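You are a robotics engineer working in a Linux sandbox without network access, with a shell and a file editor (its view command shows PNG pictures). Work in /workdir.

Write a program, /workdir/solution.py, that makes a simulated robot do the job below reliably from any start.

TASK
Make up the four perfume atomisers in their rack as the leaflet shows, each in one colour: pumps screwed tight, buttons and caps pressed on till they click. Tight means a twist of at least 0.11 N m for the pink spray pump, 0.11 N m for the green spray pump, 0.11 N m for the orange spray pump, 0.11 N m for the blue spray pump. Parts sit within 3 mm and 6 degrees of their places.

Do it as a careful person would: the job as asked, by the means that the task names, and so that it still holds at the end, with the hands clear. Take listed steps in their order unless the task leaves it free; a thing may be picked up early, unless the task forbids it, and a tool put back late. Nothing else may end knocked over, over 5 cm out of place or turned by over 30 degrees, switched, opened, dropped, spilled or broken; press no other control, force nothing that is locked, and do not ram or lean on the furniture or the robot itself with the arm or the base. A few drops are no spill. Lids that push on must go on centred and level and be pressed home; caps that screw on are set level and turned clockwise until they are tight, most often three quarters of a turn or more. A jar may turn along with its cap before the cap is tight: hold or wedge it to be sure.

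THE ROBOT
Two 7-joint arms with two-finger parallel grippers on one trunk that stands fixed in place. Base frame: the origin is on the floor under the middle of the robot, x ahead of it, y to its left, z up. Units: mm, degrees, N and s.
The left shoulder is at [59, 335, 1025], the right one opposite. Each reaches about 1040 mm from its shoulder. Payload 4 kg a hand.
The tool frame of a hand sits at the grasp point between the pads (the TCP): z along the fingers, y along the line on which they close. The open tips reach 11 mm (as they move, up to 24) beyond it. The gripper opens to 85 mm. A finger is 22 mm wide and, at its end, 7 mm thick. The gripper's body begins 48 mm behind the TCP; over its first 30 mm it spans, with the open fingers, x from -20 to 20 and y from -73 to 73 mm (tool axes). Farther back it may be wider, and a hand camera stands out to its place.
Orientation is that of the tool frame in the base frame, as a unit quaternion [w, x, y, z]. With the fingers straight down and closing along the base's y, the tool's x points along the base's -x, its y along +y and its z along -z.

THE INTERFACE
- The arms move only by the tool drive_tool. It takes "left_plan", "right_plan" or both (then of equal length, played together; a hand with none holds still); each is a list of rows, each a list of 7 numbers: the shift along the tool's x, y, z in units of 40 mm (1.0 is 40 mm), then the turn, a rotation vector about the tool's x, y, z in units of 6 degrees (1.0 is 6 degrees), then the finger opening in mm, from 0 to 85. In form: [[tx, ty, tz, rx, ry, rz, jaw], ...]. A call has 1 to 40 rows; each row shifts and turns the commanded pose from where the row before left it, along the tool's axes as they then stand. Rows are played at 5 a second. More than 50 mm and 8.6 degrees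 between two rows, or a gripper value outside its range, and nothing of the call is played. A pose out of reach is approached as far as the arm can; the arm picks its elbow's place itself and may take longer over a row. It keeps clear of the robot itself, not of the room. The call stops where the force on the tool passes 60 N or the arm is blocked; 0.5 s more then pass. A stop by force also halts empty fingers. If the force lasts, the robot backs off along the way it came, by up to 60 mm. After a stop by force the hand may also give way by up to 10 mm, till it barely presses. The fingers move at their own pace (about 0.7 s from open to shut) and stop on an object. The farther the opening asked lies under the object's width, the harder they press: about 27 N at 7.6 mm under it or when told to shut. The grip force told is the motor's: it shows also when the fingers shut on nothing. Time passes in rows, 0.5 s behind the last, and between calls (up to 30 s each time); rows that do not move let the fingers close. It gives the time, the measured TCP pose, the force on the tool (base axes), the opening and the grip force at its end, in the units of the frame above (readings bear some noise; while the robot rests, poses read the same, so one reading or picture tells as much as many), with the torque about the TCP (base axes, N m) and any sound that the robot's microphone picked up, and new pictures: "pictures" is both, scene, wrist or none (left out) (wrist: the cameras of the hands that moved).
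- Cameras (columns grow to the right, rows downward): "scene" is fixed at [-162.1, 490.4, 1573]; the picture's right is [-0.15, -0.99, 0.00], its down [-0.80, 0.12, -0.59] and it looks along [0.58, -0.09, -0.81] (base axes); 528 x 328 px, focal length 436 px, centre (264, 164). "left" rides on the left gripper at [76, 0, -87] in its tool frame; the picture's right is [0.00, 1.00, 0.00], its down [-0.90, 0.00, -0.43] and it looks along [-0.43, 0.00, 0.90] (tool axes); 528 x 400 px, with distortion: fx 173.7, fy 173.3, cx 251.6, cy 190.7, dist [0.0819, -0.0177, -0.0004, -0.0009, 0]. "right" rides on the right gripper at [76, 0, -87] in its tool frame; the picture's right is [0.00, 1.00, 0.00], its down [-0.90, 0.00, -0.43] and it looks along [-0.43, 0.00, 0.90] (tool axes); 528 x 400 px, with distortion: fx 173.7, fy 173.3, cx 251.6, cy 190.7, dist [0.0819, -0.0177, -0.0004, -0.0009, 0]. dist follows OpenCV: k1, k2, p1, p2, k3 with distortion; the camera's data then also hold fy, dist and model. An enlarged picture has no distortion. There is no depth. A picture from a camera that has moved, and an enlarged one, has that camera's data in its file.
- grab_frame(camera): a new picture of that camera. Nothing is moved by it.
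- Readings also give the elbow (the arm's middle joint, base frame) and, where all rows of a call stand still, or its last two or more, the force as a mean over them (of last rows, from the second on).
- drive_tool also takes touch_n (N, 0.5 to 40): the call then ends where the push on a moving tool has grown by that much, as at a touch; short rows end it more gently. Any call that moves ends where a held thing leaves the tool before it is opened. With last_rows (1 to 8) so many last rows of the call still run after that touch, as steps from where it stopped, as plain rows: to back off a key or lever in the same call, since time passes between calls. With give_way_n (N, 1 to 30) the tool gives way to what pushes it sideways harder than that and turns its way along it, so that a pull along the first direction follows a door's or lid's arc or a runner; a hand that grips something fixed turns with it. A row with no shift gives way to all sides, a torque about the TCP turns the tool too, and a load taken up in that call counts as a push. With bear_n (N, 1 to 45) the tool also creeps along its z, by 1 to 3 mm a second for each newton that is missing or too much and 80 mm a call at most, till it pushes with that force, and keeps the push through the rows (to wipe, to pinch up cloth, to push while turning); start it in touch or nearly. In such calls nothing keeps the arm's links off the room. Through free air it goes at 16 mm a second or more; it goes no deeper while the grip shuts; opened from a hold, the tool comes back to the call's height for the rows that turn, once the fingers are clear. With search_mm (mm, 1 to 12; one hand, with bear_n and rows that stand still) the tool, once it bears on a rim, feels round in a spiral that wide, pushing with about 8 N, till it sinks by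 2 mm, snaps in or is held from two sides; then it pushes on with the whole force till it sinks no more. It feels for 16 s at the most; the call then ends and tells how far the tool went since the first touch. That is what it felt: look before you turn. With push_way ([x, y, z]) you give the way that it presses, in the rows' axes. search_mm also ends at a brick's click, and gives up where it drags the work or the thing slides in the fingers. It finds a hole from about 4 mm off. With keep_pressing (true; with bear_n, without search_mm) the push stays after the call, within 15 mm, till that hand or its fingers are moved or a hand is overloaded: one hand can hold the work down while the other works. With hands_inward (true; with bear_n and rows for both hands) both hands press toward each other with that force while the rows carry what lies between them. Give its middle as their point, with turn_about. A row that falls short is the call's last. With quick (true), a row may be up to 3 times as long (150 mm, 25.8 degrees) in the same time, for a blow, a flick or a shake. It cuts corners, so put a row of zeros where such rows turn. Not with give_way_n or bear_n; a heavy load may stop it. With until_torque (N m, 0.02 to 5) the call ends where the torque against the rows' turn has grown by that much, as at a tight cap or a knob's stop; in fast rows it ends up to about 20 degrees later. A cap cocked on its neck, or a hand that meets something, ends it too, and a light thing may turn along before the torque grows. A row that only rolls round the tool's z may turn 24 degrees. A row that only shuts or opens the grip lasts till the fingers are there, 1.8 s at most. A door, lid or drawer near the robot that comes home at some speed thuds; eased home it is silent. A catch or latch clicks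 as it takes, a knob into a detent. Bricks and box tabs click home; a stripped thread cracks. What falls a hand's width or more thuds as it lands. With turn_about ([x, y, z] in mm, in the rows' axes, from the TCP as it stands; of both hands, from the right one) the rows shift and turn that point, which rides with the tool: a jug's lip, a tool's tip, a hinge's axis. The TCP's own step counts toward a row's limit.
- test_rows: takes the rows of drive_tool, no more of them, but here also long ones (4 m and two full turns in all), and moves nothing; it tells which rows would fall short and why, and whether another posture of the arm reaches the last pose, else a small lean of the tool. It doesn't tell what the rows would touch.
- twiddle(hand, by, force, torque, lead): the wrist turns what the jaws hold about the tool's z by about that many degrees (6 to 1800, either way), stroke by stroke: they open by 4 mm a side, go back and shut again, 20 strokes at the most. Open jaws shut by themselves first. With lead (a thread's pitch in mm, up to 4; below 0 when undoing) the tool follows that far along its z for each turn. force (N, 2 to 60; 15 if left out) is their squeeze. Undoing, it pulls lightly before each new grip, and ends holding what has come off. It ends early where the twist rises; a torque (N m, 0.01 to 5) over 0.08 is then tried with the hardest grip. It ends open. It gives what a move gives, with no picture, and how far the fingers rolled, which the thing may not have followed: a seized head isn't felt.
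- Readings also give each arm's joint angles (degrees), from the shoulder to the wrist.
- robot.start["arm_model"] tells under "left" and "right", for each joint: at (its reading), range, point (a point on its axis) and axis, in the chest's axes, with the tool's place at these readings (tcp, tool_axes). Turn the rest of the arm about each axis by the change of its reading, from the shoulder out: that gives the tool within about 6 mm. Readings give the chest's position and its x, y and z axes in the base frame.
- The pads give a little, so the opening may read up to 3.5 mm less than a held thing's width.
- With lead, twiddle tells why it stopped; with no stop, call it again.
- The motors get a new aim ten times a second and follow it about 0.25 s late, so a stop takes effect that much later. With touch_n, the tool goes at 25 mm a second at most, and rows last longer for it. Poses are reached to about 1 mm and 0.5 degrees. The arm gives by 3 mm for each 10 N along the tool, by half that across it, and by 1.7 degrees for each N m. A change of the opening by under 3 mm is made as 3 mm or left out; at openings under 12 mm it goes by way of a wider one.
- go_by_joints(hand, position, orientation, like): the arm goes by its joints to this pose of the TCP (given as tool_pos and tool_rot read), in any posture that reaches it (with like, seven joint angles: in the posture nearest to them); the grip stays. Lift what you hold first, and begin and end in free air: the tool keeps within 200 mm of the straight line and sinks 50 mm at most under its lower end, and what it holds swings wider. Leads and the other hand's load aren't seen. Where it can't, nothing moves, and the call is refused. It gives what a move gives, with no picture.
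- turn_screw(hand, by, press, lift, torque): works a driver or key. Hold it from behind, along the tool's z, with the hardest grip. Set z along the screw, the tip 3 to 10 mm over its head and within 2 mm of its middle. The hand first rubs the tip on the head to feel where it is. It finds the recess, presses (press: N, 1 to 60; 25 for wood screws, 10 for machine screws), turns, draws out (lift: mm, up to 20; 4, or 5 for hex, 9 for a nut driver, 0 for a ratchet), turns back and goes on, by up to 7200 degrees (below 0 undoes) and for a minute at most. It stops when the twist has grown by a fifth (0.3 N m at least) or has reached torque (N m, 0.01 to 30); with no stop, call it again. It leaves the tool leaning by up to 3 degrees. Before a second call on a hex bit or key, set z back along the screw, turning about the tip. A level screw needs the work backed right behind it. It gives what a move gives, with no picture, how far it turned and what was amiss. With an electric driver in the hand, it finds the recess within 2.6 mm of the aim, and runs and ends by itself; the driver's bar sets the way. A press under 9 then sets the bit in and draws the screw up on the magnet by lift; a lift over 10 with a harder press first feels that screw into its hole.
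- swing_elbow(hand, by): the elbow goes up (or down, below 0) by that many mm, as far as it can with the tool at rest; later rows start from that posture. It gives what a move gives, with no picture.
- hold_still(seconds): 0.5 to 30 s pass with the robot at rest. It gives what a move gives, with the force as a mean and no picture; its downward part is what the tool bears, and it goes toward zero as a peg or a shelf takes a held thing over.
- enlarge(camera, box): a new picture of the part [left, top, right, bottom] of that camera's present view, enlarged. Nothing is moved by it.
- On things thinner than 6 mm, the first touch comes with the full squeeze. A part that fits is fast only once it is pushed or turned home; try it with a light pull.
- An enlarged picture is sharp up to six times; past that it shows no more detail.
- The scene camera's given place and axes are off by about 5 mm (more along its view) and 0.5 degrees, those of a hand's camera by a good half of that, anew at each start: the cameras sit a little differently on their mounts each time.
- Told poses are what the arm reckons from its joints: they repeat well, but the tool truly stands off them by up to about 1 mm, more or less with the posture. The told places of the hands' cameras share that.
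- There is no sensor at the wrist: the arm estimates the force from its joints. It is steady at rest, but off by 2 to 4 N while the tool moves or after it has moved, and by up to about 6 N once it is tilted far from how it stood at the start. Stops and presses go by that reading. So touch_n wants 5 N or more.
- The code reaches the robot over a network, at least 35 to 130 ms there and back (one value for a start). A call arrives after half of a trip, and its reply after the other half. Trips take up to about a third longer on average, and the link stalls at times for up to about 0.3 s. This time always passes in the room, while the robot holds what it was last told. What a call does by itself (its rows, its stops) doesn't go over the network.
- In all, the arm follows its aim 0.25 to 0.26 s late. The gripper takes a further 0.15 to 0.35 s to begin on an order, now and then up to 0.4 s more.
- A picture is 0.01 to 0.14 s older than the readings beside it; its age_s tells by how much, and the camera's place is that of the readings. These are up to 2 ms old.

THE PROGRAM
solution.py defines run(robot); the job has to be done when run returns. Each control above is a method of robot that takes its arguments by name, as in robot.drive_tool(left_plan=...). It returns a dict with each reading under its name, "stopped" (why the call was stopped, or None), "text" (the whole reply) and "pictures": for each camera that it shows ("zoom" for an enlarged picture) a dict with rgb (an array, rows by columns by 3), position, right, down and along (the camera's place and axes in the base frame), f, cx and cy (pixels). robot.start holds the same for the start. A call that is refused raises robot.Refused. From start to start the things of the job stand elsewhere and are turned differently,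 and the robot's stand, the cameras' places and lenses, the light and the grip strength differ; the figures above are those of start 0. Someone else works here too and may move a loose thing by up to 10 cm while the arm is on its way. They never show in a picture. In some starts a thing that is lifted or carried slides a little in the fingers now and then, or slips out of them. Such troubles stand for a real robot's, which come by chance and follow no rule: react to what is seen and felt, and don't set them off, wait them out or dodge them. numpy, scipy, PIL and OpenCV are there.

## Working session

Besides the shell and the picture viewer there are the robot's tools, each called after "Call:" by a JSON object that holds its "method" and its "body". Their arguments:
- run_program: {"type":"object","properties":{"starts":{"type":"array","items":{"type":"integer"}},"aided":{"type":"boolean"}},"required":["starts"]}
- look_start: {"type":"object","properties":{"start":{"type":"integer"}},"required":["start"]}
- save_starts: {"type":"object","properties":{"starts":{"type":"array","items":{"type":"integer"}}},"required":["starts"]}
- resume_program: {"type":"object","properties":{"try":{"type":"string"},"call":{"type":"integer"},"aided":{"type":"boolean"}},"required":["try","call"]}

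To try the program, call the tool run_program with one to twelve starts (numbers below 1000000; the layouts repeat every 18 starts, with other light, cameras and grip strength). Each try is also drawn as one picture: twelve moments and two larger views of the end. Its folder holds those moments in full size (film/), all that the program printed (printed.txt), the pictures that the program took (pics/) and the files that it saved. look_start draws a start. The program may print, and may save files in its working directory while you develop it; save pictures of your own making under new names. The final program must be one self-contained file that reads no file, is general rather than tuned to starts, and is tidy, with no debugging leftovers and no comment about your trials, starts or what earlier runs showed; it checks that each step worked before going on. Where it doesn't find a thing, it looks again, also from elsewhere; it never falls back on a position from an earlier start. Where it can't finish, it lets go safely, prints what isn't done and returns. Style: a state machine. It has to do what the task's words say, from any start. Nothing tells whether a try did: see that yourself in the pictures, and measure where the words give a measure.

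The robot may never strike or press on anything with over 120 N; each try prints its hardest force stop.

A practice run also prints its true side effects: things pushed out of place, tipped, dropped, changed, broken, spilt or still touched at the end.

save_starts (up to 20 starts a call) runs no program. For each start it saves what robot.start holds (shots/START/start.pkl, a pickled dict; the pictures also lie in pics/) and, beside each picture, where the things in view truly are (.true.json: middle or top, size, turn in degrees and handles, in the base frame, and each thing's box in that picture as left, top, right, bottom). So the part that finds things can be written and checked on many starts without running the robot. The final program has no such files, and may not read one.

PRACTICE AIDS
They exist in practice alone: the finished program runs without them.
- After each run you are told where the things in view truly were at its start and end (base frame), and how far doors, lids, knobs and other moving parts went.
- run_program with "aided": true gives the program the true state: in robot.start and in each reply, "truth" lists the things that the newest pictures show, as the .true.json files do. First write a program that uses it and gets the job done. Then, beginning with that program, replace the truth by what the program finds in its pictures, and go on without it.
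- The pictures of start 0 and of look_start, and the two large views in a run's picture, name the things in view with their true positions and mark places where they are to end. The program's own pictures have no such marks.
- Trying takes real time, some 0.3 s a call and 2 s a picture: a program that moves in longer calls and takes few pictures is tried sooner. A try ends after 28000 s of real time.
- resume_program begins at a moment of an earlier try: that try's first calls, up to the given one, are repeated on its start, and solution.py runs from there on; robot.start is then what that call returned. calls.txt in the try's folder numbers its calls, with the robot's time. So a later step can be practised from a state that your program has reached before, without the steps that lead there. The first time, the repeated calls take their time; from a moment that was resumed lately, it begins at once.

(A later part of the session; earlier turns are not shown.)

Call:
{"method": "run_program", "body": {"starts": [1,2,0,3], "aided": true}}

```text
start 1: the program ran to its end; ended at 1722 s after 870 calls; force stops 0; side effects: none; picture: runs/015_start1/film.png
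truly, at the start (base frame, mm): pink perfume vial middle [565.0, 176.0, 788.0], turned 121.0 degrees; green perfume vial middle [636.0, 12.0, 788.0], turned 62.0 degrees; orange perfume vial middle [551.0, -60.0, 788.0], turned 47.0 degrees; blue perfume vial middle [670.0, 191.0, 788.0], turned 89.0 degrees; pink spray pump middle [706.0, -333.0, 798.0], turned -90.0 degrees; pink atomiser cap middle [560.0, -214.0, 771.0], turned -130.0 degrees; green spray pump middle [706.0, -443.0, 798.0], turned -90.0 degrees; green spray button middle [623.0, 236.0, 763.0], turned 175.0 degrees; green atomiser cap middle [755.0, -305.0, 771.0], turned 46.0 degrees; orange spray pump middle [706.0, -278.0, 798.0], turned -90.0 degrees; orange spray button middle [558.0, 240.0, 763.0], turned 33.0 degrees; orange atomiser cap middle [658.0, -414.0, 771.0], turned -179.0 degrees; blue spray pump middle [706.0, -388.0, 798.0], turned -90.0 degrees; blue spray button middle [551.0, -111.0, 763.0], turned -72.0 degrees; blue atomiser cap middle [606.0, -348.0, 771.0], turned 21.0 degrees; atomiser rack middle [716.0, -100.0, 772.0], turned -90.0 degrees
truly, at the end (base frame, mm): pink perfume vial middle [726.0, -4.0, 798.0], turned -90.0 degrees; green perfume vial middle [725.0, -68.0, 798.0], turned -91.0 degrees; orange perfume vial middle [724.0, -132.0, 798.0], turned -91.0 degrees; blue perfume vial middle [724.0, -196.0, 798.0], turned -91.0 degrees; pink spray pump middle [726.0, -4.0, 814.0], turned -64.0 degrees; pink atomiser cap middle [726.0, -4.0, 847.0], turned -119.0 degrees; green spray pump middle [725.0, -68.0, 814.0], turned -54.0 degrees; green spray button middle [725.0, -68.0, 849.0], turned -89.0 degrees; green atomiser cap middle [725.0, -68.0, 847.0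], turned 67.0 degrees; orange spray pump middle [724.0, -132.0, 814.0], turned -73.0 degrees; orange spray button middle [724.0, -132.0, 849.0], turned -91.0 degrees; orange atomiser cap middle [724.0, -132.0, 847.0], turned -148.0 degrees; blue spray pump middle [724.0, -196.0, 814.0], turned -80.0 degrees; blue spray button middle [724.0, -196.0, 849.0], turned -90.0 degrees; blue atomiser cap middle [724.0, -196.0, 847.0], turned 33.0 degrees; purple pyjama shorts middle [840.0, 486.0, 773.0], its own corners (two of the hem, then the upper outer ends) [[794.0, 496.0, 741.0], [803.0, 367.0, 741.0], [907.0, 368.0, 746.0], [933.0, 516.0, 742.0]], the middle of its top edge [860.0, 410.0, 741.0], 18% lying open
green vial, INSERT: the left arm fell short
pink button, INSERT: it doesn't go in
green button, INSERT: the left arm fell short
All four atomisers are made up.

start 2: the program ran to its end; ended at 2709 s after 1490 calls; force stops 0; side effects: none; picture: runs/015_start2/film.png
truly, at the start (base frame, mm): pink perfume vial middle [681.0, 224.0, 788.0], turned 176.0 degrees; green perfume vial middle [627.0, 84.0, 788.0], turned -96.0 degrees; orange perfume vial middle [576.0, 209.0, 788.0], turned 141.0 degrees; blue perfume vial middle [758.0, 164.0, 788.0], turned 170.0 degrees; pink spray pump middle [706.0, -283.0, 798.0], turned -90.0 degrees; pink spray button middle [550.0, 2.0, 763.0], turned -145.0 degrees; pink atomiser cap middle [548.0, -210.0, 771.0], turned 46.0 degrees; green spray pump middle [706.0, -393.0, 798.0], turned -90.0 degrees; green spray button middle [747.0, 218.0, 763.0], turned -179.0 degrees; green atomiser cap middle [609.0, -300.0, 771.0], turned -47.0 degrees; orange spray pump middle [706.0, -228.0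, 798.0], turned -90.0 degrees; orange spray button middle [586.0, 122.0, 763.0], turned -112.0 degrees; orange atomiser cap middle [538.0, -306.0, 771.0], turned -17.0 degrees; blue spray pump middle [706.0, -338.0, 798.0], turned -90.0 degrees; blue spray button middle [617.0, -44.0, 763.0], turned -106.0 degrees; blue atomiser cap middle [798.0, -293.0, 771.0], turned 168.0 degrees
truly, at the end (base frame, mm): pink perfume vial middle [618.0, 278.0, 788.0], turned 175.0 degrees; green perfume vial middle [724.0, -18.0, 798.0], turned -90.0 degrees; orange perfume vial middle [724.0, -81.0, 798.0], turned -90.0 degrees; blue perfume vial middle [723.0, -145.0, 798.0], turned -91.0 degrees; pink spray pump middle [706.0, -282.0, 798.0], turned -90.0 degrees; pink spray button middle [550.0, 3.0, 763.0], turned -145.0 degrees; pink atomiser cap middle [548.0, -209.0, 771.0], turned 46.0 degrees; green spray pump middle [724.0, -18.0, 814.0], turned -65.0 degrees; green spray button middle [724.0, -18.0, 849.0], turned -91.0 degrees; green atomiser cap middle [724.0, -18.0, 847.0], turned -21.0 degrees; orange spray pump middle [724.0, -81.0, 814.0], turned -70.0 degrees; orange spray button middle [724.0, -81.0, 849.0], turned -89.0 degrees; orange atomiser cap middle [724.0, -81.0, 847.0], turned 4.0 degrees; blue spray pump middle [723.0, -145.0, 814.0], turned -74.0 degrees; blue spray button middle [723.0, -145.0, 849.0], turned -90.0 degrees; blue atomiser cap middle [723.0, -145.0, 847.0], turned -175.0 degrees
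green pump, SCREW: it turns without getting tight
green pump, SCREW: it jams after 104 degrees
green pump, SCREW: it jams after 718 degrees
orange pump, SCREW: it turns without getting tight
blue pump, SCREW: it turns without getting tight
green pump, SCREW: it turns without getting tight
green pump, SCREW: it jams after 361 degrees
orange button, INSERT: the left arm fell short
Not done: the pink vial; it was not found.
Not done: the pink pump; it was not begun.
Not done: the pink button; it was not begun.
Not done: the pink cap; it was not begun.

start 0: the program ran to its end; ended at 2269 s after 1120 calls; force stops 0; side effects: none; picture: runs/015_start0/film.png
truly, at the start (base frame, mm): pink perfume vial middle [362.0, 533.0, 788.0], turned 48.0 degrees; green perfume vial middle [151.0, 631.0, 788.0], turned 53.0 degrees; orange perfume vial middle [499.0, 302.0, 788.0], turned -168.0 degrees; blue perfume vial middle [396.0, 701.0, 788.0], turned 51.0 degrees; pink spray pump middle [664.0, 334.0, 798.0], turned -45.0 degrees; pink spray button middle [190.0, 601.0, 763.0], turned 147.0 degrees; pink atomiser cap middle [670.0, 408.0, 771.0], turned 91.0 degrees; green spray pump middle [742.0, 257.0, 798.0], turned -45.0 degrees; green spray button middle [476.0, 453.0, 763.0], turned -22.0 degrees; green atomiser cap middle [418.0, 402.0, 771.0], turned -92.0 degrees; orange spray pump middle [625.0, 373.0, 798.0], turned -45.0 degrees; orange spray button middle [336.0, 793.0, 763.0], turned 70.0 degrees; orange atomiser cap middle [489.0, 371.0, 771.0], turned -130.0 degrees; blue spray pump middle [703.0, 295.0, 798.0], turned -45.0 degrees; blue spray button middle [337.0, 678.0, 763.0], turned 0.0 degrees; blue atomiser cap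 middle [843.0, 255.0, 753.0], turned -23.0 degrees
truly, at the end (base frame, mm): pink perfume vial middle [445.0, 580.0, 798.0], turned -46.0 degrees; green perfume vial middle [490.0, 535.0, 798.0], turned -47.0 degrees; orange perfume vial middle [535.0, 489.0, 798.0], turned -46.0 degrees; blue perfume vial middle [580.0, 443.0, 798.0], turned -47.0 degrees; pink spray pump middle [445.0, 580.0, 814.0], turned -9.0 degrees; pink spray button middle [445.0, 580.0, 849.0], turned -42.0 degrees; pink atomiser cap middle [445.0, 580.0, 847.0], turned 95.0 degrees; green spray pump middle [490.0, 535.0, 814.0], turned -21.0 degrees; green spray button middle [490.0, 535.0, 849.0], turned -45.0 degrees; green atomiser cap middle [490.0, 535.0, 847.0], turned -82.0 degrees; orange spray pump middle [535.0, 489.0, 814.0], turned -26.0 degrees; orange spray button middle [535.0, 489.0, 849.0], turned -47.0 degrees; orange atomiser cap middle [535.0, 489.0, 847.0], turned -116.0 degrees; blue spray pump middle [580.0, 443.0, 814.0], turned -32.0 degrees; blue spray button middle [580.0, 443.0, 849.0], turned -42.0 degrees; blue atomiser cap middle [580.0, 443.0, 847.0], turned 39.0 degrees
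blue vial, INSERT: the left arm fell short
blue vial, INSERT: the left arm fell short
orange pump, SCREW: it turns without getting tight
orange pump, SCREW: it jams after 716 degrees
blue pump, SCREW: it turns without getting tight
All four atomisers are made up.

start 3: the program ran to its end; ended at 1746 s after 938 calls; force stops 0; side effects: none; picture: runs/015_start3/film.png
truly, at the start (base frame, mm): pink perfume vial middle [337.0, 820.0, 788.0], turned 107.0 degrees; green perfume vial middle [272.0, 935.0, 754.0], turned 44.0 degrees; orange perfume vial middle [382.0, 571.0, 788.0], turned 67.0 degrees; blue perfume vial middle [225.0, 611.0, 788.0], turned -102.0 degrees; pink spray pump middle [664.0, 405.0, 798.0], turned -45.0 degrees; pink spray button middle [166.0, 749.0, 763.0], turned -133.0 degrees; pink atomiser cap middle [719.0, 196.0, 753.0], turned 115.0 degrees; green spray pump middle [742.0, 327.0, 798.0], turned -45.0 degrees; green spray button middle [344.0, 649.0, 763.0], turned -36.0 degrees; green atomiser cap middle [451.0, 492.0, 771.0], turned 179.0 degrees; orange spray pump middle [625.0, 444.0, 798.0], turned -45.0 degrees; orange spray button middle [378.0, 621.0, 763.0], turned 127.0 degrees; orange atomiser cap middle [622.0, 580.0, 771.0], turned 91.0 degrees; blue spray pump middle [703.0, 366.0, 798.0], turned -45.0 degrees; blue spray button middle [351.0, 718.0, 763.0], turned 117.0 degrees; blue atomiser cap middle [774.0, 381.0, 771.0], turned -9.0 degrees
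truly, at the end (base frame, mm): pink perfume vial middle [445.0, 652.0, 798.0], turned -45.0 degrees; green perfume vial middle [490.0, 606.0, 798.0], turned -45.0 degrees; orange perfume vial middle [543.0, 551.0, 800.0], turned -45.0 degrees; blue perfume vial middle [579.0, 514.0, 798.0], turned -45.0 degrees; pink spray pump middle [445.0, 652.0, 814.0], turned -5.0 degrees; pink spray button middle [445.0, 652.0, 849.0], turned -43.0 degrees; pink atomiser cap middle [445.0, 652.0, 847.0], turned -142.0 degrees; green spray pump middle [490.0, 606.0, 814.0], turned -12.0 degrees; green spray button middle [490.0, 606.0, 849.0], turned -44.0 degrees; green atomiser cap middle [490.0, 606.0, 847.0], turned -163.0 degrees; orange spray pump middle [625.0, 444.0, 798.0], turned -45.0 degrees; orange spray button middle [378.0, 621.0, 763.0], turned 127.0 degrees; orange atomiser cap middle [622.0, 581.0, 771.0], turned 91.0 degrees; blue spray pump middle [579.0, 514.0, 814.0], turned -26.0 degrees; blue spray button middle [579.0, 514.0, 849.0], turned -45.0 degrees; blue atomiser cap middle [579.0, 514.0, 847.0], turned -18.0 degrees
orange vial, INSERT: the left arm fell short
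orange vial, INSERT: the left arm fell short
orange vial, INSERT: the left arm fell short
orange vial, INSERT: the left arm fell short
orange vial, INSERT: the left arm fell short
orange vial, CHECK: it doesn't show its label
orange vial, INSERT: the left arm fell short
orange vial, PICK: it is no longer where it was
green pump, SCREW: it jams after 294 degrees
green button, INSERT: it doesn't go in
Not done: the orange vial; it is no longer where it was.
Not done: the orange pump; it was not begun.
Not done: the orange button; it was not begun.
Not done: the orange cap; it was not begun.
```

View /workdir/runs/015_start1/film.png

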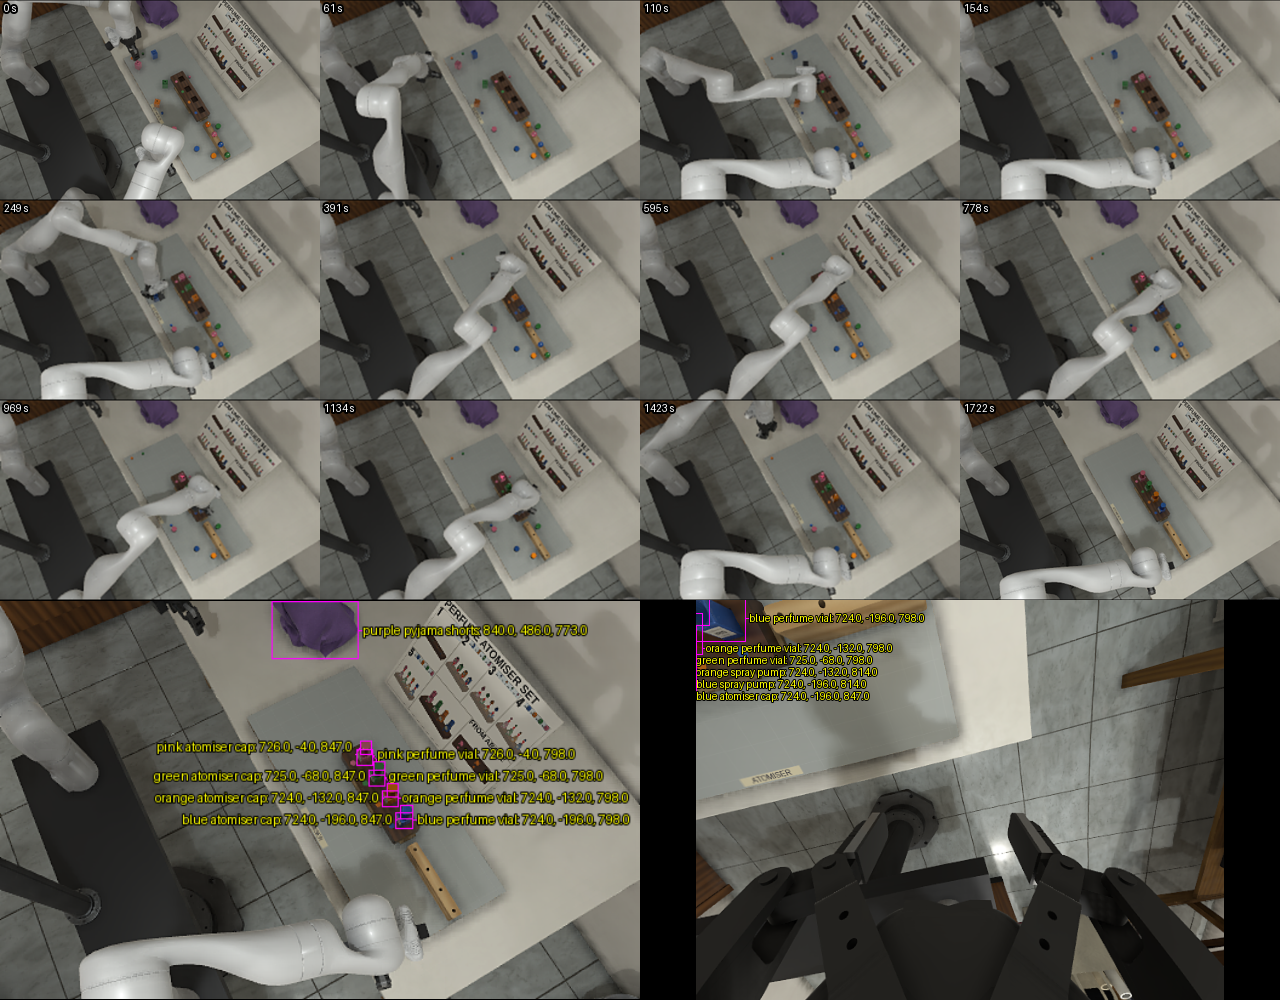

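```bash
cd /workdir; cat runs/015_start1/printed.txt | head -20; grep -n "^==" runs/015_start1/out.txt | head -150 | awk '{printf "%s %s %s %s %s | ", $1,$2,$3,$4,$5} END{print ""}'
```

```text
green vial, INSERT: the left arm fell short
pink button, INSERT: it doesn't go in
green button, INSERT: the left arm fell short
All four atomisers are made up.

1:== find_rack pink vial t=0.0 | 28:== survey pink vial t=28.6 | 62:== seek pink vial t=47.7 | 71:== face pink vial t=54.0 | 89:== pick pink vial t=61.4 | 103:== insert pink vial t=80.5 | 116:== check pink vial t=94.8 | 126:== seek green vial t=97.8 | 135:== face green vial t=100.1 | 145:== pick green vial t=104.0 | 158:== insert green vial t=116.0 | 163:== recover green vial t=124.4 | 171:== seek green vial t=140.0 | 180:== face green vial t=144.9 | 190:== pick green vial t=148.9 | 204:== insert green vial t=166.8 | 217:== check green vial t=181.0 | 227:== seek orange vial t=184.2 | 236:== face orange vial t=186.7 | 246:== pick orange vial t=190.8 | 259:== insert orange vial t=202.5 | 272:== check orange vial t=216.3 | 282:== seek blue vial t=219.6 | 290:== face blue vial t=227.1 | 298:== pick blue vial t=230.9 | 311:== set_down blue vial t=242.1 | 320:== seek blue vial t=254.3 | 327:== face blue vial t=258.0 | 341:== pick blue vial t=265.2 | 355:== insert blue vial t=282.0 | 368:== check blue vial t=293.4 | 376:== seek pink pump t=296.5 | 383:== face pink pump t=299.4 | 385:== pick pink pump t=299.4 | 398:== insert pink pump t=310.6 | 411:== screw pink pump t=324.9 | 492:== check pink pump t=493.4 | 499:== seek green pump t=496.6 | 506:== face green pump t=500.9 | 508:== pick green pump t=500.9 | 521:== insert green pump t=512.0 | 534:== screw green pump t=526.7 | 615:== check green pump t=689.6 | 622:== seek orange pump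 t=692.7 | 629:== face orange pump t=695.9 | 631:== pick orange pump t=695.9 | 644:== insert orange pump t=707.5 | 660:== screw orange pump t=740.5 | 745:== check orange pump t=922.3 | 752:== seek blue pump t=925.7 | 759:== face blue pump t=929.1 | 761:== pick blue pump t=929.1 | 774:== insert blue pump t=940.5 | 790:== screw blue pump t=974.0 | 891:== check blue pump t=1185.1 | 898:== seek pink button t=1188.3 | 905:== face pink button t=1192.0 | 919:== pick pink button t=1204.2 | 932:== set_down pink button t=1215.2 | 941:== seek pink button t=1225.4 | 948:== face pink button t=1228.2 | 974:== pick pink button t=1241.9 | 987:== insert pink button t=1253.2 | 1004:== recover pink button t=1314.4 | 1012:== seek pink button t=1328.2 | 1019:== face pink button t=1333.1 | 1045:== pick pink button t=1346.6 | 1058:== insert pink button t=1357.1 | 1070:== press pink button t=1369.5 | 1076:== check pink button t=1376.5 | 1083:== seek green button t=1379.8 | 1091:== face green button t=1387.6 | 1105:== pick green button t=1394.8 | 1118:== insert green button t=1406.2 | 1131:== recover green button t=1414.6 | 1140:== seek green button t=1440.2 | 1147:== face green button t=1445.6 | 1167:== pick green button t=1456.2 | 1180:== insert green button t=1467.7 | 1192:== press green button t=1478.8 | 1198:== check green button t=1486.3 | 1206:== seek orange button t=1495.4 | 1214:== face orange button t=1504.0 | 1228:== pick orange button t=1512.1 | 1244:== insert orange button t=1530.5 | 1255:== press orange button t=1539.7 | 1261:== check orange button t=1546.9 | 1268:== seek blue button t=1551.1 | 1275:== face blue button t=1553.7 | 1283:== pick blue button t=1558.3 | 1296:== insert blue button t=1568.5 | 1307:== press blue button t=1575.5 | 1313:== check blue button t=1582.7 | 1320:==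 seek pink cap t=1586.3 | 1327:== face pink cap t=1588.7 | 1329:== pick pink cap t=1588.7 | 1342:== insert pink cap t=1598.8 | 1353:== press pink cap t=1607.6 | 1359:== check pink cap t=1614.8 | 1366:== seek green cap t=1618.0 | 1373:== face green cap t=1622.0 | 1375:== pick green cap t=1622.0 | 1388:== insert green cap t=1633.0 | 1399:== press green cap t=1642.5 | 1405:== check green cap t=1649.6 | 1412:== seek orange cap t=1652.8 | 1419:== face orange cap t=1656.8 | 1421:== pick orange cap t=1656.8 | 1434:== insert orange cap t=1667.7 | 1445:== press orange cap t=1676.7 | 1451:== check orange cap t=1683.8 | 1458:== seek blue cap t=1686.8 | 1465:== face blue cap t=1690.0 | 1467:== pick blue cap t=1690.0 | 1480:== insert blue cap t=1699.8 | 1491:== press blue cap t=1708.2 | 1497:== check blue cap t=1715.3 | 1504:== finish blue cap t=1718.6 | 
```

```bash
cd /workdir; for d in runs/015_*; do echo $d; ls -l --time-style=full-iso $d | awk '{print $5,$7,$9}' | cut -c1-80; ls $d/pics | wc -l; ls -lt --time-style=full-iso $d/pics | sed -n '2p;$p'; done; head -5 runs/015_start1/calls.txt
```

```text
runs/015_start0
  
25765 00:00:00.000000000 calls.txt
4096 03:14:52.760527392 film
1545537 00:00:00.000000000 film.png
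121946130 03:13:10.800524239 log.pkl
208496 03:13:10.711073627 out.txt
20480 03:13:06.137810113 pics
265 03:13:10.828524240 printed.txt
95848 01:48:52.645078769 solution.py
390
-rw-r--r-- 1 agent agent    274 1970-01-01 00:00:00.000000000 +0000 000_left.json
-rw-r--r-- 1 agent agent 276450 1970-01-01 00:00:00.000000000 +0000 999_zoom.png
runs/015_start1
  
19631 00:00:00.000000000 calls.txt
4096 02:49:54.872481079 film
1517918 00:00:00.000000000 film.png
124489715 02:48:24.780478293 log.pkl
164788 02:48:24.703799479 out.txt
20480 02:48:20.088274000 pics
161 02:48:24.796478294 printed.txt
95848 01:48:51.015164509 solution.py
398
-rw-r--r-- 1 agent agent    274 1970-01-01 00:00:00.000000000 +0000 000_left.json
-rw-r--r-- 1 agent agent 320381 1970-01-01 00:00:00.000000000 +0000 934_zoom.png
runs/015_start2
  
34535 00:00:00.000000000 calls.txt
4096 03:29:11.444553941 film
1521267 00:00:00.000000000 film.png
190540777 03:27:29.372550785 log.pkl
275277 03:27:29.188299097 out.txt
20480 03:27:25.477028294 pics
556 03:27:29.424550787 printed.txt
95848 01:48:51.843836088 solution.py
606
-rw-r--r-- 1 agent agent    271 1970-01-01 00:00:00.000000000 +0000 000_left.json
-rw-r--r-- 1 agent agent 237825 1970-01-01 00:00:00.000000000 +0000 972_zoom.png
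runs/015_start3
  
21187 00:00:00.000000000 calls.txt
4096 02:50:46.076482662 film
1566747 00:00:00.000000000 film.png
134648922 02:49:16.236479884 log.pkl
179724 02:49:16.140675406 out.txt
20480 02:49:12.263338982 pics
642 02:49:16.264479885 printed.txt
95848 01:48:52.559211851 solution.py
430
-rw-r--r-- 1 agent agent    275 1970-01-01 00:00:00.000000000 +0000 000_left.json
-rw-r--r-- 1 agent agent 280819 1970-01-01 00:00:00.000000000 +0000 992_zoom.png
1 0.1 s enlarge
2 0.2 s enlarge
3 7.0 s drive_tool
4 9.4 s drive_tool
5 16.3 s go_by_joints
```

```bash
cd /workdir; sed -n 1,170p runs/015_start1/out.txt | cut -c1-260
```

```text
== find_rack pink vial t=0.0
  #1 pic1 find_rack_pink_vial
  #2 pic2 find_rack_pink_vial
  #3 drive l n30 t=7.0 p [477.5 433.6 999.5] e [ 0.11  0.14 -0.55] F [ 0.3 -1.1 -0.3] T [-0.01  0.07  0.18] g 85.0 0.0 q [-3 16 14 98 -5 62  5]  
  #4 drive r n9 t=9.4 p [ 477.3 -434.4  999.8] e [ 0.29  0.21 -0.23] F [-1.1  0.1  0.8] T [ 0.   -0.08 -0.01] g 85.0 0.1 q [121 -51  89  89  48  95 149]  
  #5 go_by r n0 t=16.3 p [ 477.1 -434.5  999.7] e [ 0.09  0.11 -0.33] F [-1.2  0.5  1. ] T [-0.11 -0.1   0.11] g 85.0 0.1 q [-16  16   0  96  -4  64  38]  
  #6 drive r n15 t=19.9 p [ 571.4 -111.1 1008. ] e [-0.41  0.07 -0.23] F [0.  0.6 0.2] T [ 0.11 -0.13 -0.02] g 85.0 0.1 q [20 22 -6 89  5 49 -8]  
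  #7 pic3 find_rack_pink_vial
    [camera_offset<look] None 
  #8 pic4 find_rack_pink_vial
  #9 drive r n9 t=22.7 p [ 681.1 -111.9  893.1] e [-0.1   0.42 -0.13] F [-1.3 -0.3  1. ] T [ 0.04 -0.17  0.06] g 85.0 0.1 q [17 42 -5 78  5 41 -4]  
  #10 pic5 find_rack_pink_vial
    [camera_offset<look] [-3.64  0.45 -1.91] 
  #11 pic6 find_rack_pink_vial
    [slide_onto_edges<measure_rack] d[-3.93 -1.35  0.  ] r[0. 0. 0.] 
    [fit<measure_rack] sup 0.78 d[-0.15  0.09 -0.89] r[ 0.    0.   -0.02] 
  #12 drive r n10 t=25.7 p [ 555.2 -144.5 1008.4] e [ 0.1  -0.07  0.16] F [ 0.3  0.8 -0.1] T [-0.05  0.12  0.03] g 85.0 0.0 q [ 19  19  -4  94   6  47 -10]  
  #13 pic7 find_rack_pink_vial
    [camera_offset<look] None 
  #14 pic8 find_rack_pink_vial
  #15 drive r n10 t=28.6 p [ 677.8 -114.1  893.2] e [ 0.23  0.16 -0.08] F [-0.3  0.8  0.9] T [-0.06 -0.24  0.13] g 85.0 0.2 q [16 41 -5 79  5 40 -4]  
  #16 pic9 find_rack_pink_vial
    [camera_offset<look] [ 0.15  0.07 -0.13] 
  #17 pic10 find_rack_pink_vial
    [slide_onto_edges<measure_rack] d[-0.17  0.49  0.  ] r[0. 0. 0.] 
    [fit<measure_rack] sup 0.87 d[-0.21 -0.   -0.91] r[ 0.    0.   -0.06] 
   board [ 686.47 -100.    757.09] -90.11878109215179 ['pink', 'green', 'orange', 'blue']
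== survey pink vial t=28.6
  #18 drive r n17 t=33.0 p [ 477.5 -434.3 1000.6] e [0.4  0.08 0.6 ] F [-0.2 -0.1  0.9] T [ 0.08 -0.08 -0.04] g 85.0 0.1 q [-10  15   6  97  -2  62   2]  
  #19 drive l n11 t=35.8 p [ 516.1  236.8 1019.3] e [ 0.01 -0.2  -0.01] F [ 0.6  0.4 -0.3] T [-0.21  0.26  0.12] g 85.0 0.0 q [ 14  10   3 104   1  46  -3]  
  #20 pic11 survey_pink_vial
    [camera_offset<look] None 
  #21 pic12 survey_pink_vial
    [take_in<survey]  cpu0.5
  #22 drive l n11 t=39.4 p [ 477.5  433.9 1000.5] e [0.18 0.17 0.46] F [ 0.  -1.4  0.1] T [0.08 0.03 0.15] g 85.0 0.0 q [-2 16 17 98 -6 62  6]  
  #23 drive r n15 t=43.1 p [ 517.3 -114.1 1019.2] e [-0.24  0.34 -0.12] F [-0.7 -0.7  1.7] T [ 0.11 -0.2   0.03] g 85.0 0.1 q [ 18  16 -10  97   7  48 -11]  
  #24 pic13 survey_pink_vial
    [camera_offset<look] None 
  #25 pic14 survey_pink_vial
    [take_in<survey]  cpu1.0
  #26 drive r n14 t=47.7 p [ 514.4 -423.1 1019.5] e [-0.29 -0.2   0.2 ] F [-0.9  1.8  0.6] T [-0.2   0.   -0.04] g 85.0 0.1 q [ -9  10   4 104  -3  46   6]  
  #27 pic15 survey_pink_vial
    [camera_offset<look] None 
  #28 pic16 survey_pink_vial
    [take_in<survey]  cpu0.8
      pink vial mid[566.29 173.75 787.09] st0 yaw31 top138 sc0.79 d0.9 faced=False TRUE ([565.0, 176.0, 788.0], 121.0, 0)
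      blue vial mid[671.23 188.5  787.09] st0 yaw-2 top-21 sc0.84 d0.9 faced=False TRUE ([670.0, 191.0, 788.0], 89.0, 0)
      orange button mid[559.49 237.76 762.59] st0 yaw0 top-98 sc0.97 d0.9 faced=False TRUE ([558.0, 240.0, 763.0], 33.0, 0)
      green button mid[624.34 233.4  762.59] st0 yaw-0 top-173 sc0.97 d0.9 faced=False TRUE ([623.0, 236.0, 763.0], 175.0, 0)
      orange vial mid[552.   -59.06 787.09] st0 yaw49 top-93 sc0.64 d0.9 faced=False TRUE ([551.0, -60.0, 788.0], 47.0, 0)
      pink button mid[776.1   -6.68 762.59] st0 yaw-0 top-164 sc0.79 d0.9 faced=False TRUE ([774.0, -7.0, 763.0], 156.0, 0)
      green vial mid[637.84  12.57 787.09] st0 yaw59 top114 sc0.88 d0.9 faced=False TRUE ([636.0, 12.0, 788.0], 62.0, 0)
      orange cap mid[ 657.99 -414.81  770.59] st0 yaw0 top-163 sc0.67 d0.9 faced=False TRUE ([658.0, -414.0, 771.0], -179.0, 0)
      orange pump mid[ 705.81 -279.15  813.59] st0 yaw0 top-110 sc0.68 d0.9 faced=False TRUE ([706.0, -278.0, 798.0], -90.0, 0)
      blue pump mid[ 706.24 -389.28  813.59] st0 yaw-0 top-144 sc0.69 d0.9 faced=False TRUE ([706.0, -388.0, 798.0], -90.0, 0)
      green cap mid[ 755.09 -306.49  770.59] st0 yaw-0 top-100 sc0.77 d0.9 faced=False TRUE ([755.0, -305.0, 771.0], 46.0, 0)
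      green pump mid[ 706.28 -444.47  813.59] st0 yaw-0 top165 sc0.78 d0.9 faced=False TRUE ([706.0, -443.0, 798.0], -90.0, 0)
      pink pump mid[ 707.1  -334.4   813.59] st0 yaw-0 top-28 sc0.80 d0.9 faced=False TRUE ([706.0, -333.0, 798.0], -90.0, 0)
      blue button mid[ 552.4  -112.28  762.59] st0 yaw0 top-92 sc0.83 d0.8 faced=False TRUE ([551.0, -111.0, 763.0], -72.0, 0)
      blue cap mid[ 606.89 -349.21  770.59] st0 yaw-0 top-127 sc0.85 d0.9 faced=False TRUE ([606.0, -348.0, 771.0], 21.0, 0)
      pink cap mid[ 560.99 -215.67  770.59] st0 yaw0 top-88 sc0.98 d0.9 faced=False TRUE ([560.0, -214.0, 771.0], -130.0, 0)
== seek pink vial t=47.7
  #29 drive r n23 t=54.0 p [536.2 144.7 854.2] e [-0.53  0.3  -0.18] F [-1.  -1.   0.2] T [ 0.2  -0.31  0.04] g 85.0 0.1 q [ 39  47 -12  77  14  38 -10]  
  #30 pic17 seek_pink_vial
    [camera_offset<look] None 
  #31 pic18 seek_pink_vial
    [take_in<seek]  cpu0.6
  #32 pic19 seek_pink_vial
    [take_in<seek]  
   -> pink vial mid[565.39 176.5  787.09] st0 yaw31 top-105 sc0.95 d4.3 faced=False TRUE ([565.0, 176.0, 788.0], 121.0, 0)
== face pink vial t=54.0
  #33 drive r n9 t=57.9 p [518.2  33.9 826.5] e [-0.42 -0.5  -0.25] F [-0.2  0.2  1.5] T [-0.06 -0.09  0.11] g 85.0 0.0 q [ 29  39 -10 108  17   4  -7]  
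  #34 pic20 face_pink_vial
    [camera_offset<look] None 
  #35 pic21 face_pink_vial
    [slide_onto_edges<find_front] d[0.36 1.11 0.  ] r[0. 0. 0.] 
    [settle<find_front] sup 0.78 pink vial mid[565.83 177.4  787.09] st0 yaw31 top160 sc0.95 d4.3 faced=False TRUE ([565.0, 176.0, 788.0], 121.0, 0) 
    [colour_share<find_front] 1.00 
    [find_mark<find_front] None of [0, 270] pale [0.07 0.01] 
  #36 drive r n11 t=61.4 p [409.6 177.9 832.5] e [-0.13 -0.08  0.19] F [-0.7  0.2  1.3] T [-0.02 -0.12  0.  ] g 85.0 0.0 q [ 56  42  -3  91  12  28 -22]  
  #37 pic22 face_pink_vial
    [camera_offset<look] [-0.34 -0.07 -0.26] 
  #38 pic23 face_pink_vial
    [slide_onto_edges<find_front] d[ 0.02 -0.39  0.  ] r[0. 0. 0.] 
    [settle<find_front] sup 0.71 pink vial mid[565.55 176.05 787.09] st0 yaw32 top-83 sc0.95 d4.3 faced=False TRUE ([565.0, 176.0, 788.0], 121.0, 0) 
    [colour_share<find_front] 1.00 
    [find_mark<find_front] None of [180, 270] pale [0.05 0.09] 
   -> pink vial mid[565.39 176.5  787.09] st0 yaw121 top-105 sc0.95 d4.3 faced=True TRUE ([565.0, 176.0, 788.0], 121.0, 0)
== pick pink vial t=61.4
    [plan<pick] left pick[211.  20.] put[-0. 20.] final=True open44 cost12 goal[724.67  -4.07 767.09] held[-13.68   0.    53.59] 
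  #39 drive r n24 t=67.4 p [ 477.1 -434.2 1000.1] e [-0.03  0.18  0.09] F [-0.9  0.3  0.5] T [-0.25 -0.17 -0.07] g 85.0 0.0 q [-2 16 16 98 -6 62  6]  
  #40 drive l n26 t=74.0 p [569.8 179.3 848. ] e [-0.26 -0.04 -0.18] F [-1.8 -0.2 -1. ] T [-0.04 -0.09  0.26] g 44.4 0.1 q [ -3  54 -26  66   7  77 131]  
  #41 pic24 pick_pink_vial
    [slide_onto_edges<pick] d[-3.21 -1.7   0.  ] r[0. 0. 0.] 
    [settle<pick] sup 0.96 pink vial mid[562.28 174.88 787.09] st0 yaw121 top-24 sc0.95 d4.3 faced=True TRUE ([565.0, 176.0, 788.0], 121.0, 0) 
    [colour_share<pick] 0.92 
  #42 drive l n1 t=75.1 p [567.2 178.2 848.1] e [ 0.22  0.49 -0.18] F [-1.4 -0.3 -1.3] T [0.15 0.16 0.19] g 44.4 0.1 q [ -3  54 -26  67   7  76 130]  
  #43 drive l n10 t=77.7 p [566.9 177.6 811.8] e [-0.1  -0.12 -0.29] F [-1.1 -0.7  0.2] T [0.15 0.15 0.19] g 44.4 0.0 q [ -2  57 -25  68   7  72 131] {'touch_n': 9.0} 
  #44 drive l n1 t=79.2 p [567.2 177.6 811.9] e [ 0.2  -0.12 -0.19] F [-1.  -0.7  0.1] T [0.17 0.24 0.22] g 28.0 26.9 q [ -2  57 -25  68   7  72 131]  
  #45 pic25 pick_pink_vial
    [fit<held_as_seen] sup 0.77 d[-0.32  0.33 -1.56] r[-0.27  0.45  0.15] 
  #46 drive l n3 t=80.5 p [567.5 178.1 832.3] e [0.46 0.36 0.22] F [-1.6  0.3 -3.2] T [0.08 0.12 0.12] g 28.0 26.6 q [ -2  55 -25  67   7  74 131]  
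== insert pink vial t=80.5
  #47 drive l n27 t=86.5 p [674.4  -3.9 869.8] e [ 0.36 -0.13 -0.04] F [ 1.1 -0.4  0.3] T [-0.04  0.32  0.24] g 28.0 26.7 q [ 45  52  27  65 -14  49 -24]  
  #48 pic26 insert_pink_vial
    [fit<held_as_seen] sup 0.77 d[ 0.25 -0.96 -1.1 ] r[ 0.1  -0.55 -0.06] 
    [check_hold<insert] held[-13.32   0.19  53.46] ax[ 0.34  0.   -0.94] seen[-13.75   0.64  54.97] 
  #49 pic27 insert_pink_vial
    [slide_onto_edges<sight_pocket] d[ 0.83 -1.67  0.  ] r[0. 0. 0.] 
    [fit<sight_pocket] sup 0.79 d[-0.26 -0.03 -0.  ] r[-0.    0.   -0.14] 
    [sight_pocket<insert] d[ 0.8  -1.79 -0.  ] r[-0.    0.   -0.14] 
  #50 drive l n7 t=89.1 p [719.9  -6.  844.2] e [ 0.08 -0.37 -0.7 ] F [-0.5 -1.   0.7] T [-0.19  0.08  0.29] g 28.0 26.9 q [ 41  59  26  55 -15  52 -23]  
  #51 drive l n12 t=92.2 p [720.2  -5.6 821.5] e [0.33 0.05 0.61] F [-0.1 -0.8  2.1] T [0.11 0.06 0.06] g 28.0 26.2 q [ 42  60  27  56 -17  50 -22] {'touch_n': 6.0} 
  #52 drive l n1 t=93.6 p [720.2  -5.6 821.5] e [0.33 0.05 0.61] F [ 0.1 -1.3  1.2] T [0.04 0.02 0.08] g 44.1 0.0 q [ 42  60  27  56 -17  50 -22]  
  #53 drive l n3 t=94.8 p [719.9  -5.5 856. ] e [0.   0.13 0.12] F [-0.4 -0.4 -0.9] T [-0.11  0.12  0.1 ] g 44.1 0.1 q [ 42  58  27  54 -16  54 -22]  
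== check pink vial t=94.8
  #54 drive l n9 t=97.8 p [584.7   6.4 844.6] e [0.01 0.2  0.87] F [-0.2 -1.1 -0.1] T [-0.04  0.1   0.26] g 84.7 0.1 q [ 40  38  10 102 -12  10   5]  
  #55 pic28 check_pink_vial
    [camera_offset<look] [-1.79 -1.21 -2.26] 
  #56 pic29 check_pink_vial
    [slide_onto_edges<check] d[-1.14 -1.78  0.  ] r[0. 0. 0.] 
    [settle<check] sup 0.84 pink vial mid[723.48  -5.77 797.09] st0 yaw-90 top-3 sc0.95 d4.3 faced=True TRUE ([724.0, -5.0, 798.0], -90.0, 0) 
    [colour_share<check] 0.74 
    [find_mark<check] 0.0 of [0] pale [0.61] 
   -> pink vial mid[724.67  -4.07 797.09] st0 yaw-90 top-28 sc0.95 d4.3 faced=True TRUE ([724.0, -5.0, 798.0], -90.0, 0)
== seek green vial t=97.8
  #57 drive l n6 t=100.1 p [601.9  33.1 854.9] e [0.59 0.47 0.51] F [ 0.  -0.5 -1.7] T [-0.09  0.16 -0.01] g 84.7 0.1 q [ 33  40   8  90 -10  30   9]  
  #58 pic30 seek_green_vial
    [camera_offset<look] [-0.18 -0.02  0.23] 
  #59 pic31 seek_green_vial
    [take_in<seek]  cpu0.5
  #60 pic32 seek_green_vial
    [take_in<seek]  
   -> green vial mid[635.19  11.6  787.09] st0 yaw62 top172 sc0.97 d4.4 faced=False TRUE ([636.0, 12.0, 788.0], 62.0, 0)
== face green vial t=100.1
  #61 drive l n9 t=104.0 p [720.7  94.5 841.1] e [ 0.15  0.57 -0.08] F [-0.1 -0.3 -1. ] T [0.15 0.08 0.05] g 84.7 0.2 q [17 58  0 51 -6 62 34]  
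  #62 pic33 face_green_vial
    [camera_offset<look] [-0.11  0.23  0.12] 
  #63 pic34 face_green_vial
    [slide_onto_edges<find_front] d[-0.41  0.    0.  ] r[0. 0. 0.] 
    [settle<find_front] sup 0.73 green vial mid[634.9   11.65 787.09] st0 yaw63 top-146 sc0.97 d4.4 faced=False TRUE ([636.0, 12.0, 788.0], 62.0, 0) 
    [colour_share<find_front] 0.73 
    [find_mark<find_front] 0.0 of [0, 90] pale [1.   0.24] 
   -> green vial mid[635.19  11.6  787.09] st0 yaw62 top172 sc0.97 d4.4 faced=True TRUE ([636.0, 12.0, 788.0], 62.0, 0)
== pick green vial t=104.0
    [plan<pick] left pick[62. 30.] put[270.  30.] final=True open44 cost23 goal[724.54 -68.07 767.09] held[-20.     0.    50.64] 
  #64 drive l n19 t=109.5 p [631.6   5.2 848.2] e [0.24 0.6  0.25] F [-0.4 -1.1 -0.3] T [ 0.1  -0.04  0.02] g 44.8 0.0 q [ 57  69  49  44 -14  80 -92]  
  #65 pic35 pick_green_vial
    [slide_onto_edges<pick] d[-0.01 -0.45  0.  ] r[0. 0. 0.] 
    [settle<pick] sup 0.88 green vial mid[635.19  11.24 787.09] st0 yaw61 top-159 sc0.97 d4.4 faced=True TRUE ([636.0, 12.0, 788.0], 62.0, 0) 
    [colour_share<pick] 0.98 
  #66 drive l n1 t=110.6 p [631.2   4.1 848.3] e [-0.1  -0.18  0.41] F [-0.8 -0.9  0.1] T [ 0.    0.12 -0.07] g 44.8 0.0 q [ 57  68  48  45 -14  80 -92]  
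  #67 drive l n10 t=113.2 p [631.5   4.1 810.6] e [ 0.21 -0.16 -0.32] F [-1.8 -0.6  0.9] T [-0.15 -0.07  0.23] g 44.8 0.1 q [ 58  71  48  46 -15  76 -93] {'touch_n': 9.0} 
  #68 drive l n1 t=114.6 p [631.6   4.2 810.6] e [ 0.31 -0.06 -0.32] F [-1.9 -0.6  0.9] T [-0.15 -0.09  0.18] g 28.0 26.9 q [ 58  71  48  46 -15  76 -93]  
  #69 pic36 pick_green_vial
    [fit<held_as_seen] sup 0.81 d[ 0.38 -0.13 -0.92] r[ 0.13 -0.16  0.31] 
  #70 drive l n3 t=116.0 p [632.1   4.4 831.6] e [0.8  0.13 0.69] F [-1.1 -2.3 -1.3] T [ 0.23 -0.16  0.08] g 28.0 26.4 q [ 57  70  48  45 -14  78 -92]  
== insert green vial t=116.0
  #71 drive l n29 t=122.4 p [725.  -16.1 880.8] e [ 0.73 -0.93 12.26] F [-2.1  0.4 12. ] T [-0.09  0.61  0.17] g 28.0 27.0 q [  9  67 -28  35  -3  70  73]  
  #72 hold_ l n0 t=123.6 p [725.2 -16.1 880.8] e [ 0.93 -0.93 12.26] F [-1.7  0.3 12.1] T [-0.08  0.57  0.19] g 28.0 26.9 q [  9  67 -28  35  -3  70  73] {'seconds': 0.5} 
  #73 drive l n1 t=124.4 p [725.5 -18.6 878.3] e [ 1.2  -3.44  9.76] F [-3.2 -1.9 20.7] T [-0.1   0.36  0.29] g 28.0 26.7 q [  9  68 -29  35  -3  69  73]  
green vial, INSERT: the left arm fell short
== recover green vial t=124.4
  #74 hold_ l n0 t=125.5 p [725.5 -19.4 877.4] e [ 0.  -0.8 -0.9] F [-2.3 -2.9 20.2] T [-0.07  0.37  0.28] g 28.0 26.7 q [  9  68 -29  35  -3  69  73] {'seconds': 0.5} 
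  #75 drive l n26 t=131.3 p [629.7  10.5 838.9] e [ -1.89   6.32 -19.69] F [-2.1 -2.8 -0.5] T [ 0.14 -0.38  0.06] g 28.0 26.7 q [ 58  70  52  45 -17  80 -90]  
  #76 hold_ l n0 t=132.5 p [629.6  10.2 839.2] e [ -1.99   6.02 -19.39] F [-1.9 -2.9 -0.8] T [ 0.23 -0.35 -0.05] g 28.0 26.7 q [ 58  70  52  45 -17  80 -90] {'seconds': 0.5} 
  #77 drive l n1 t=133.3 p [631.5   4.  858.3] e [-0.1  -0.16 -0.3 ] F [-0.9 -2.9 -1.8] T [ 0.23 -0.3   0.1 ] g 28.0 26.9 q [ 58  69  52  44 -17  81 -90]  
  #78 drive l n17 t=137.3 p [631.4   3.4 811.2] e [-0.22 -0.86  0.62] F [-1.3 -1.7  0.2] T [-0.02 -0.16  0.14] g 28.0 26.9 q [ 58  72  51  46 -18  77 -92] {'touch_n': 6.0} 
  #79 drive l n1 t=138.5 p [631.4   3.4 811.2] e [-0.22 -0.86  0.62] F [-1.2 -1.8 -0.3] T [-0.04 -0.16  0.12] g 38.5 0.1 q [ 58  72  51  46 -18  77 -92]  
  #80 drive l n4 t=140.0 p [631.7   3.9 851.1] e [ 0.05 -0.39  0.51] F [-0.8 -2.  -0.9] T [ 0.07 -0.16  0.15] g 38.5 0.1 q [ 58  69  51  44 -17  80 -91]  
```

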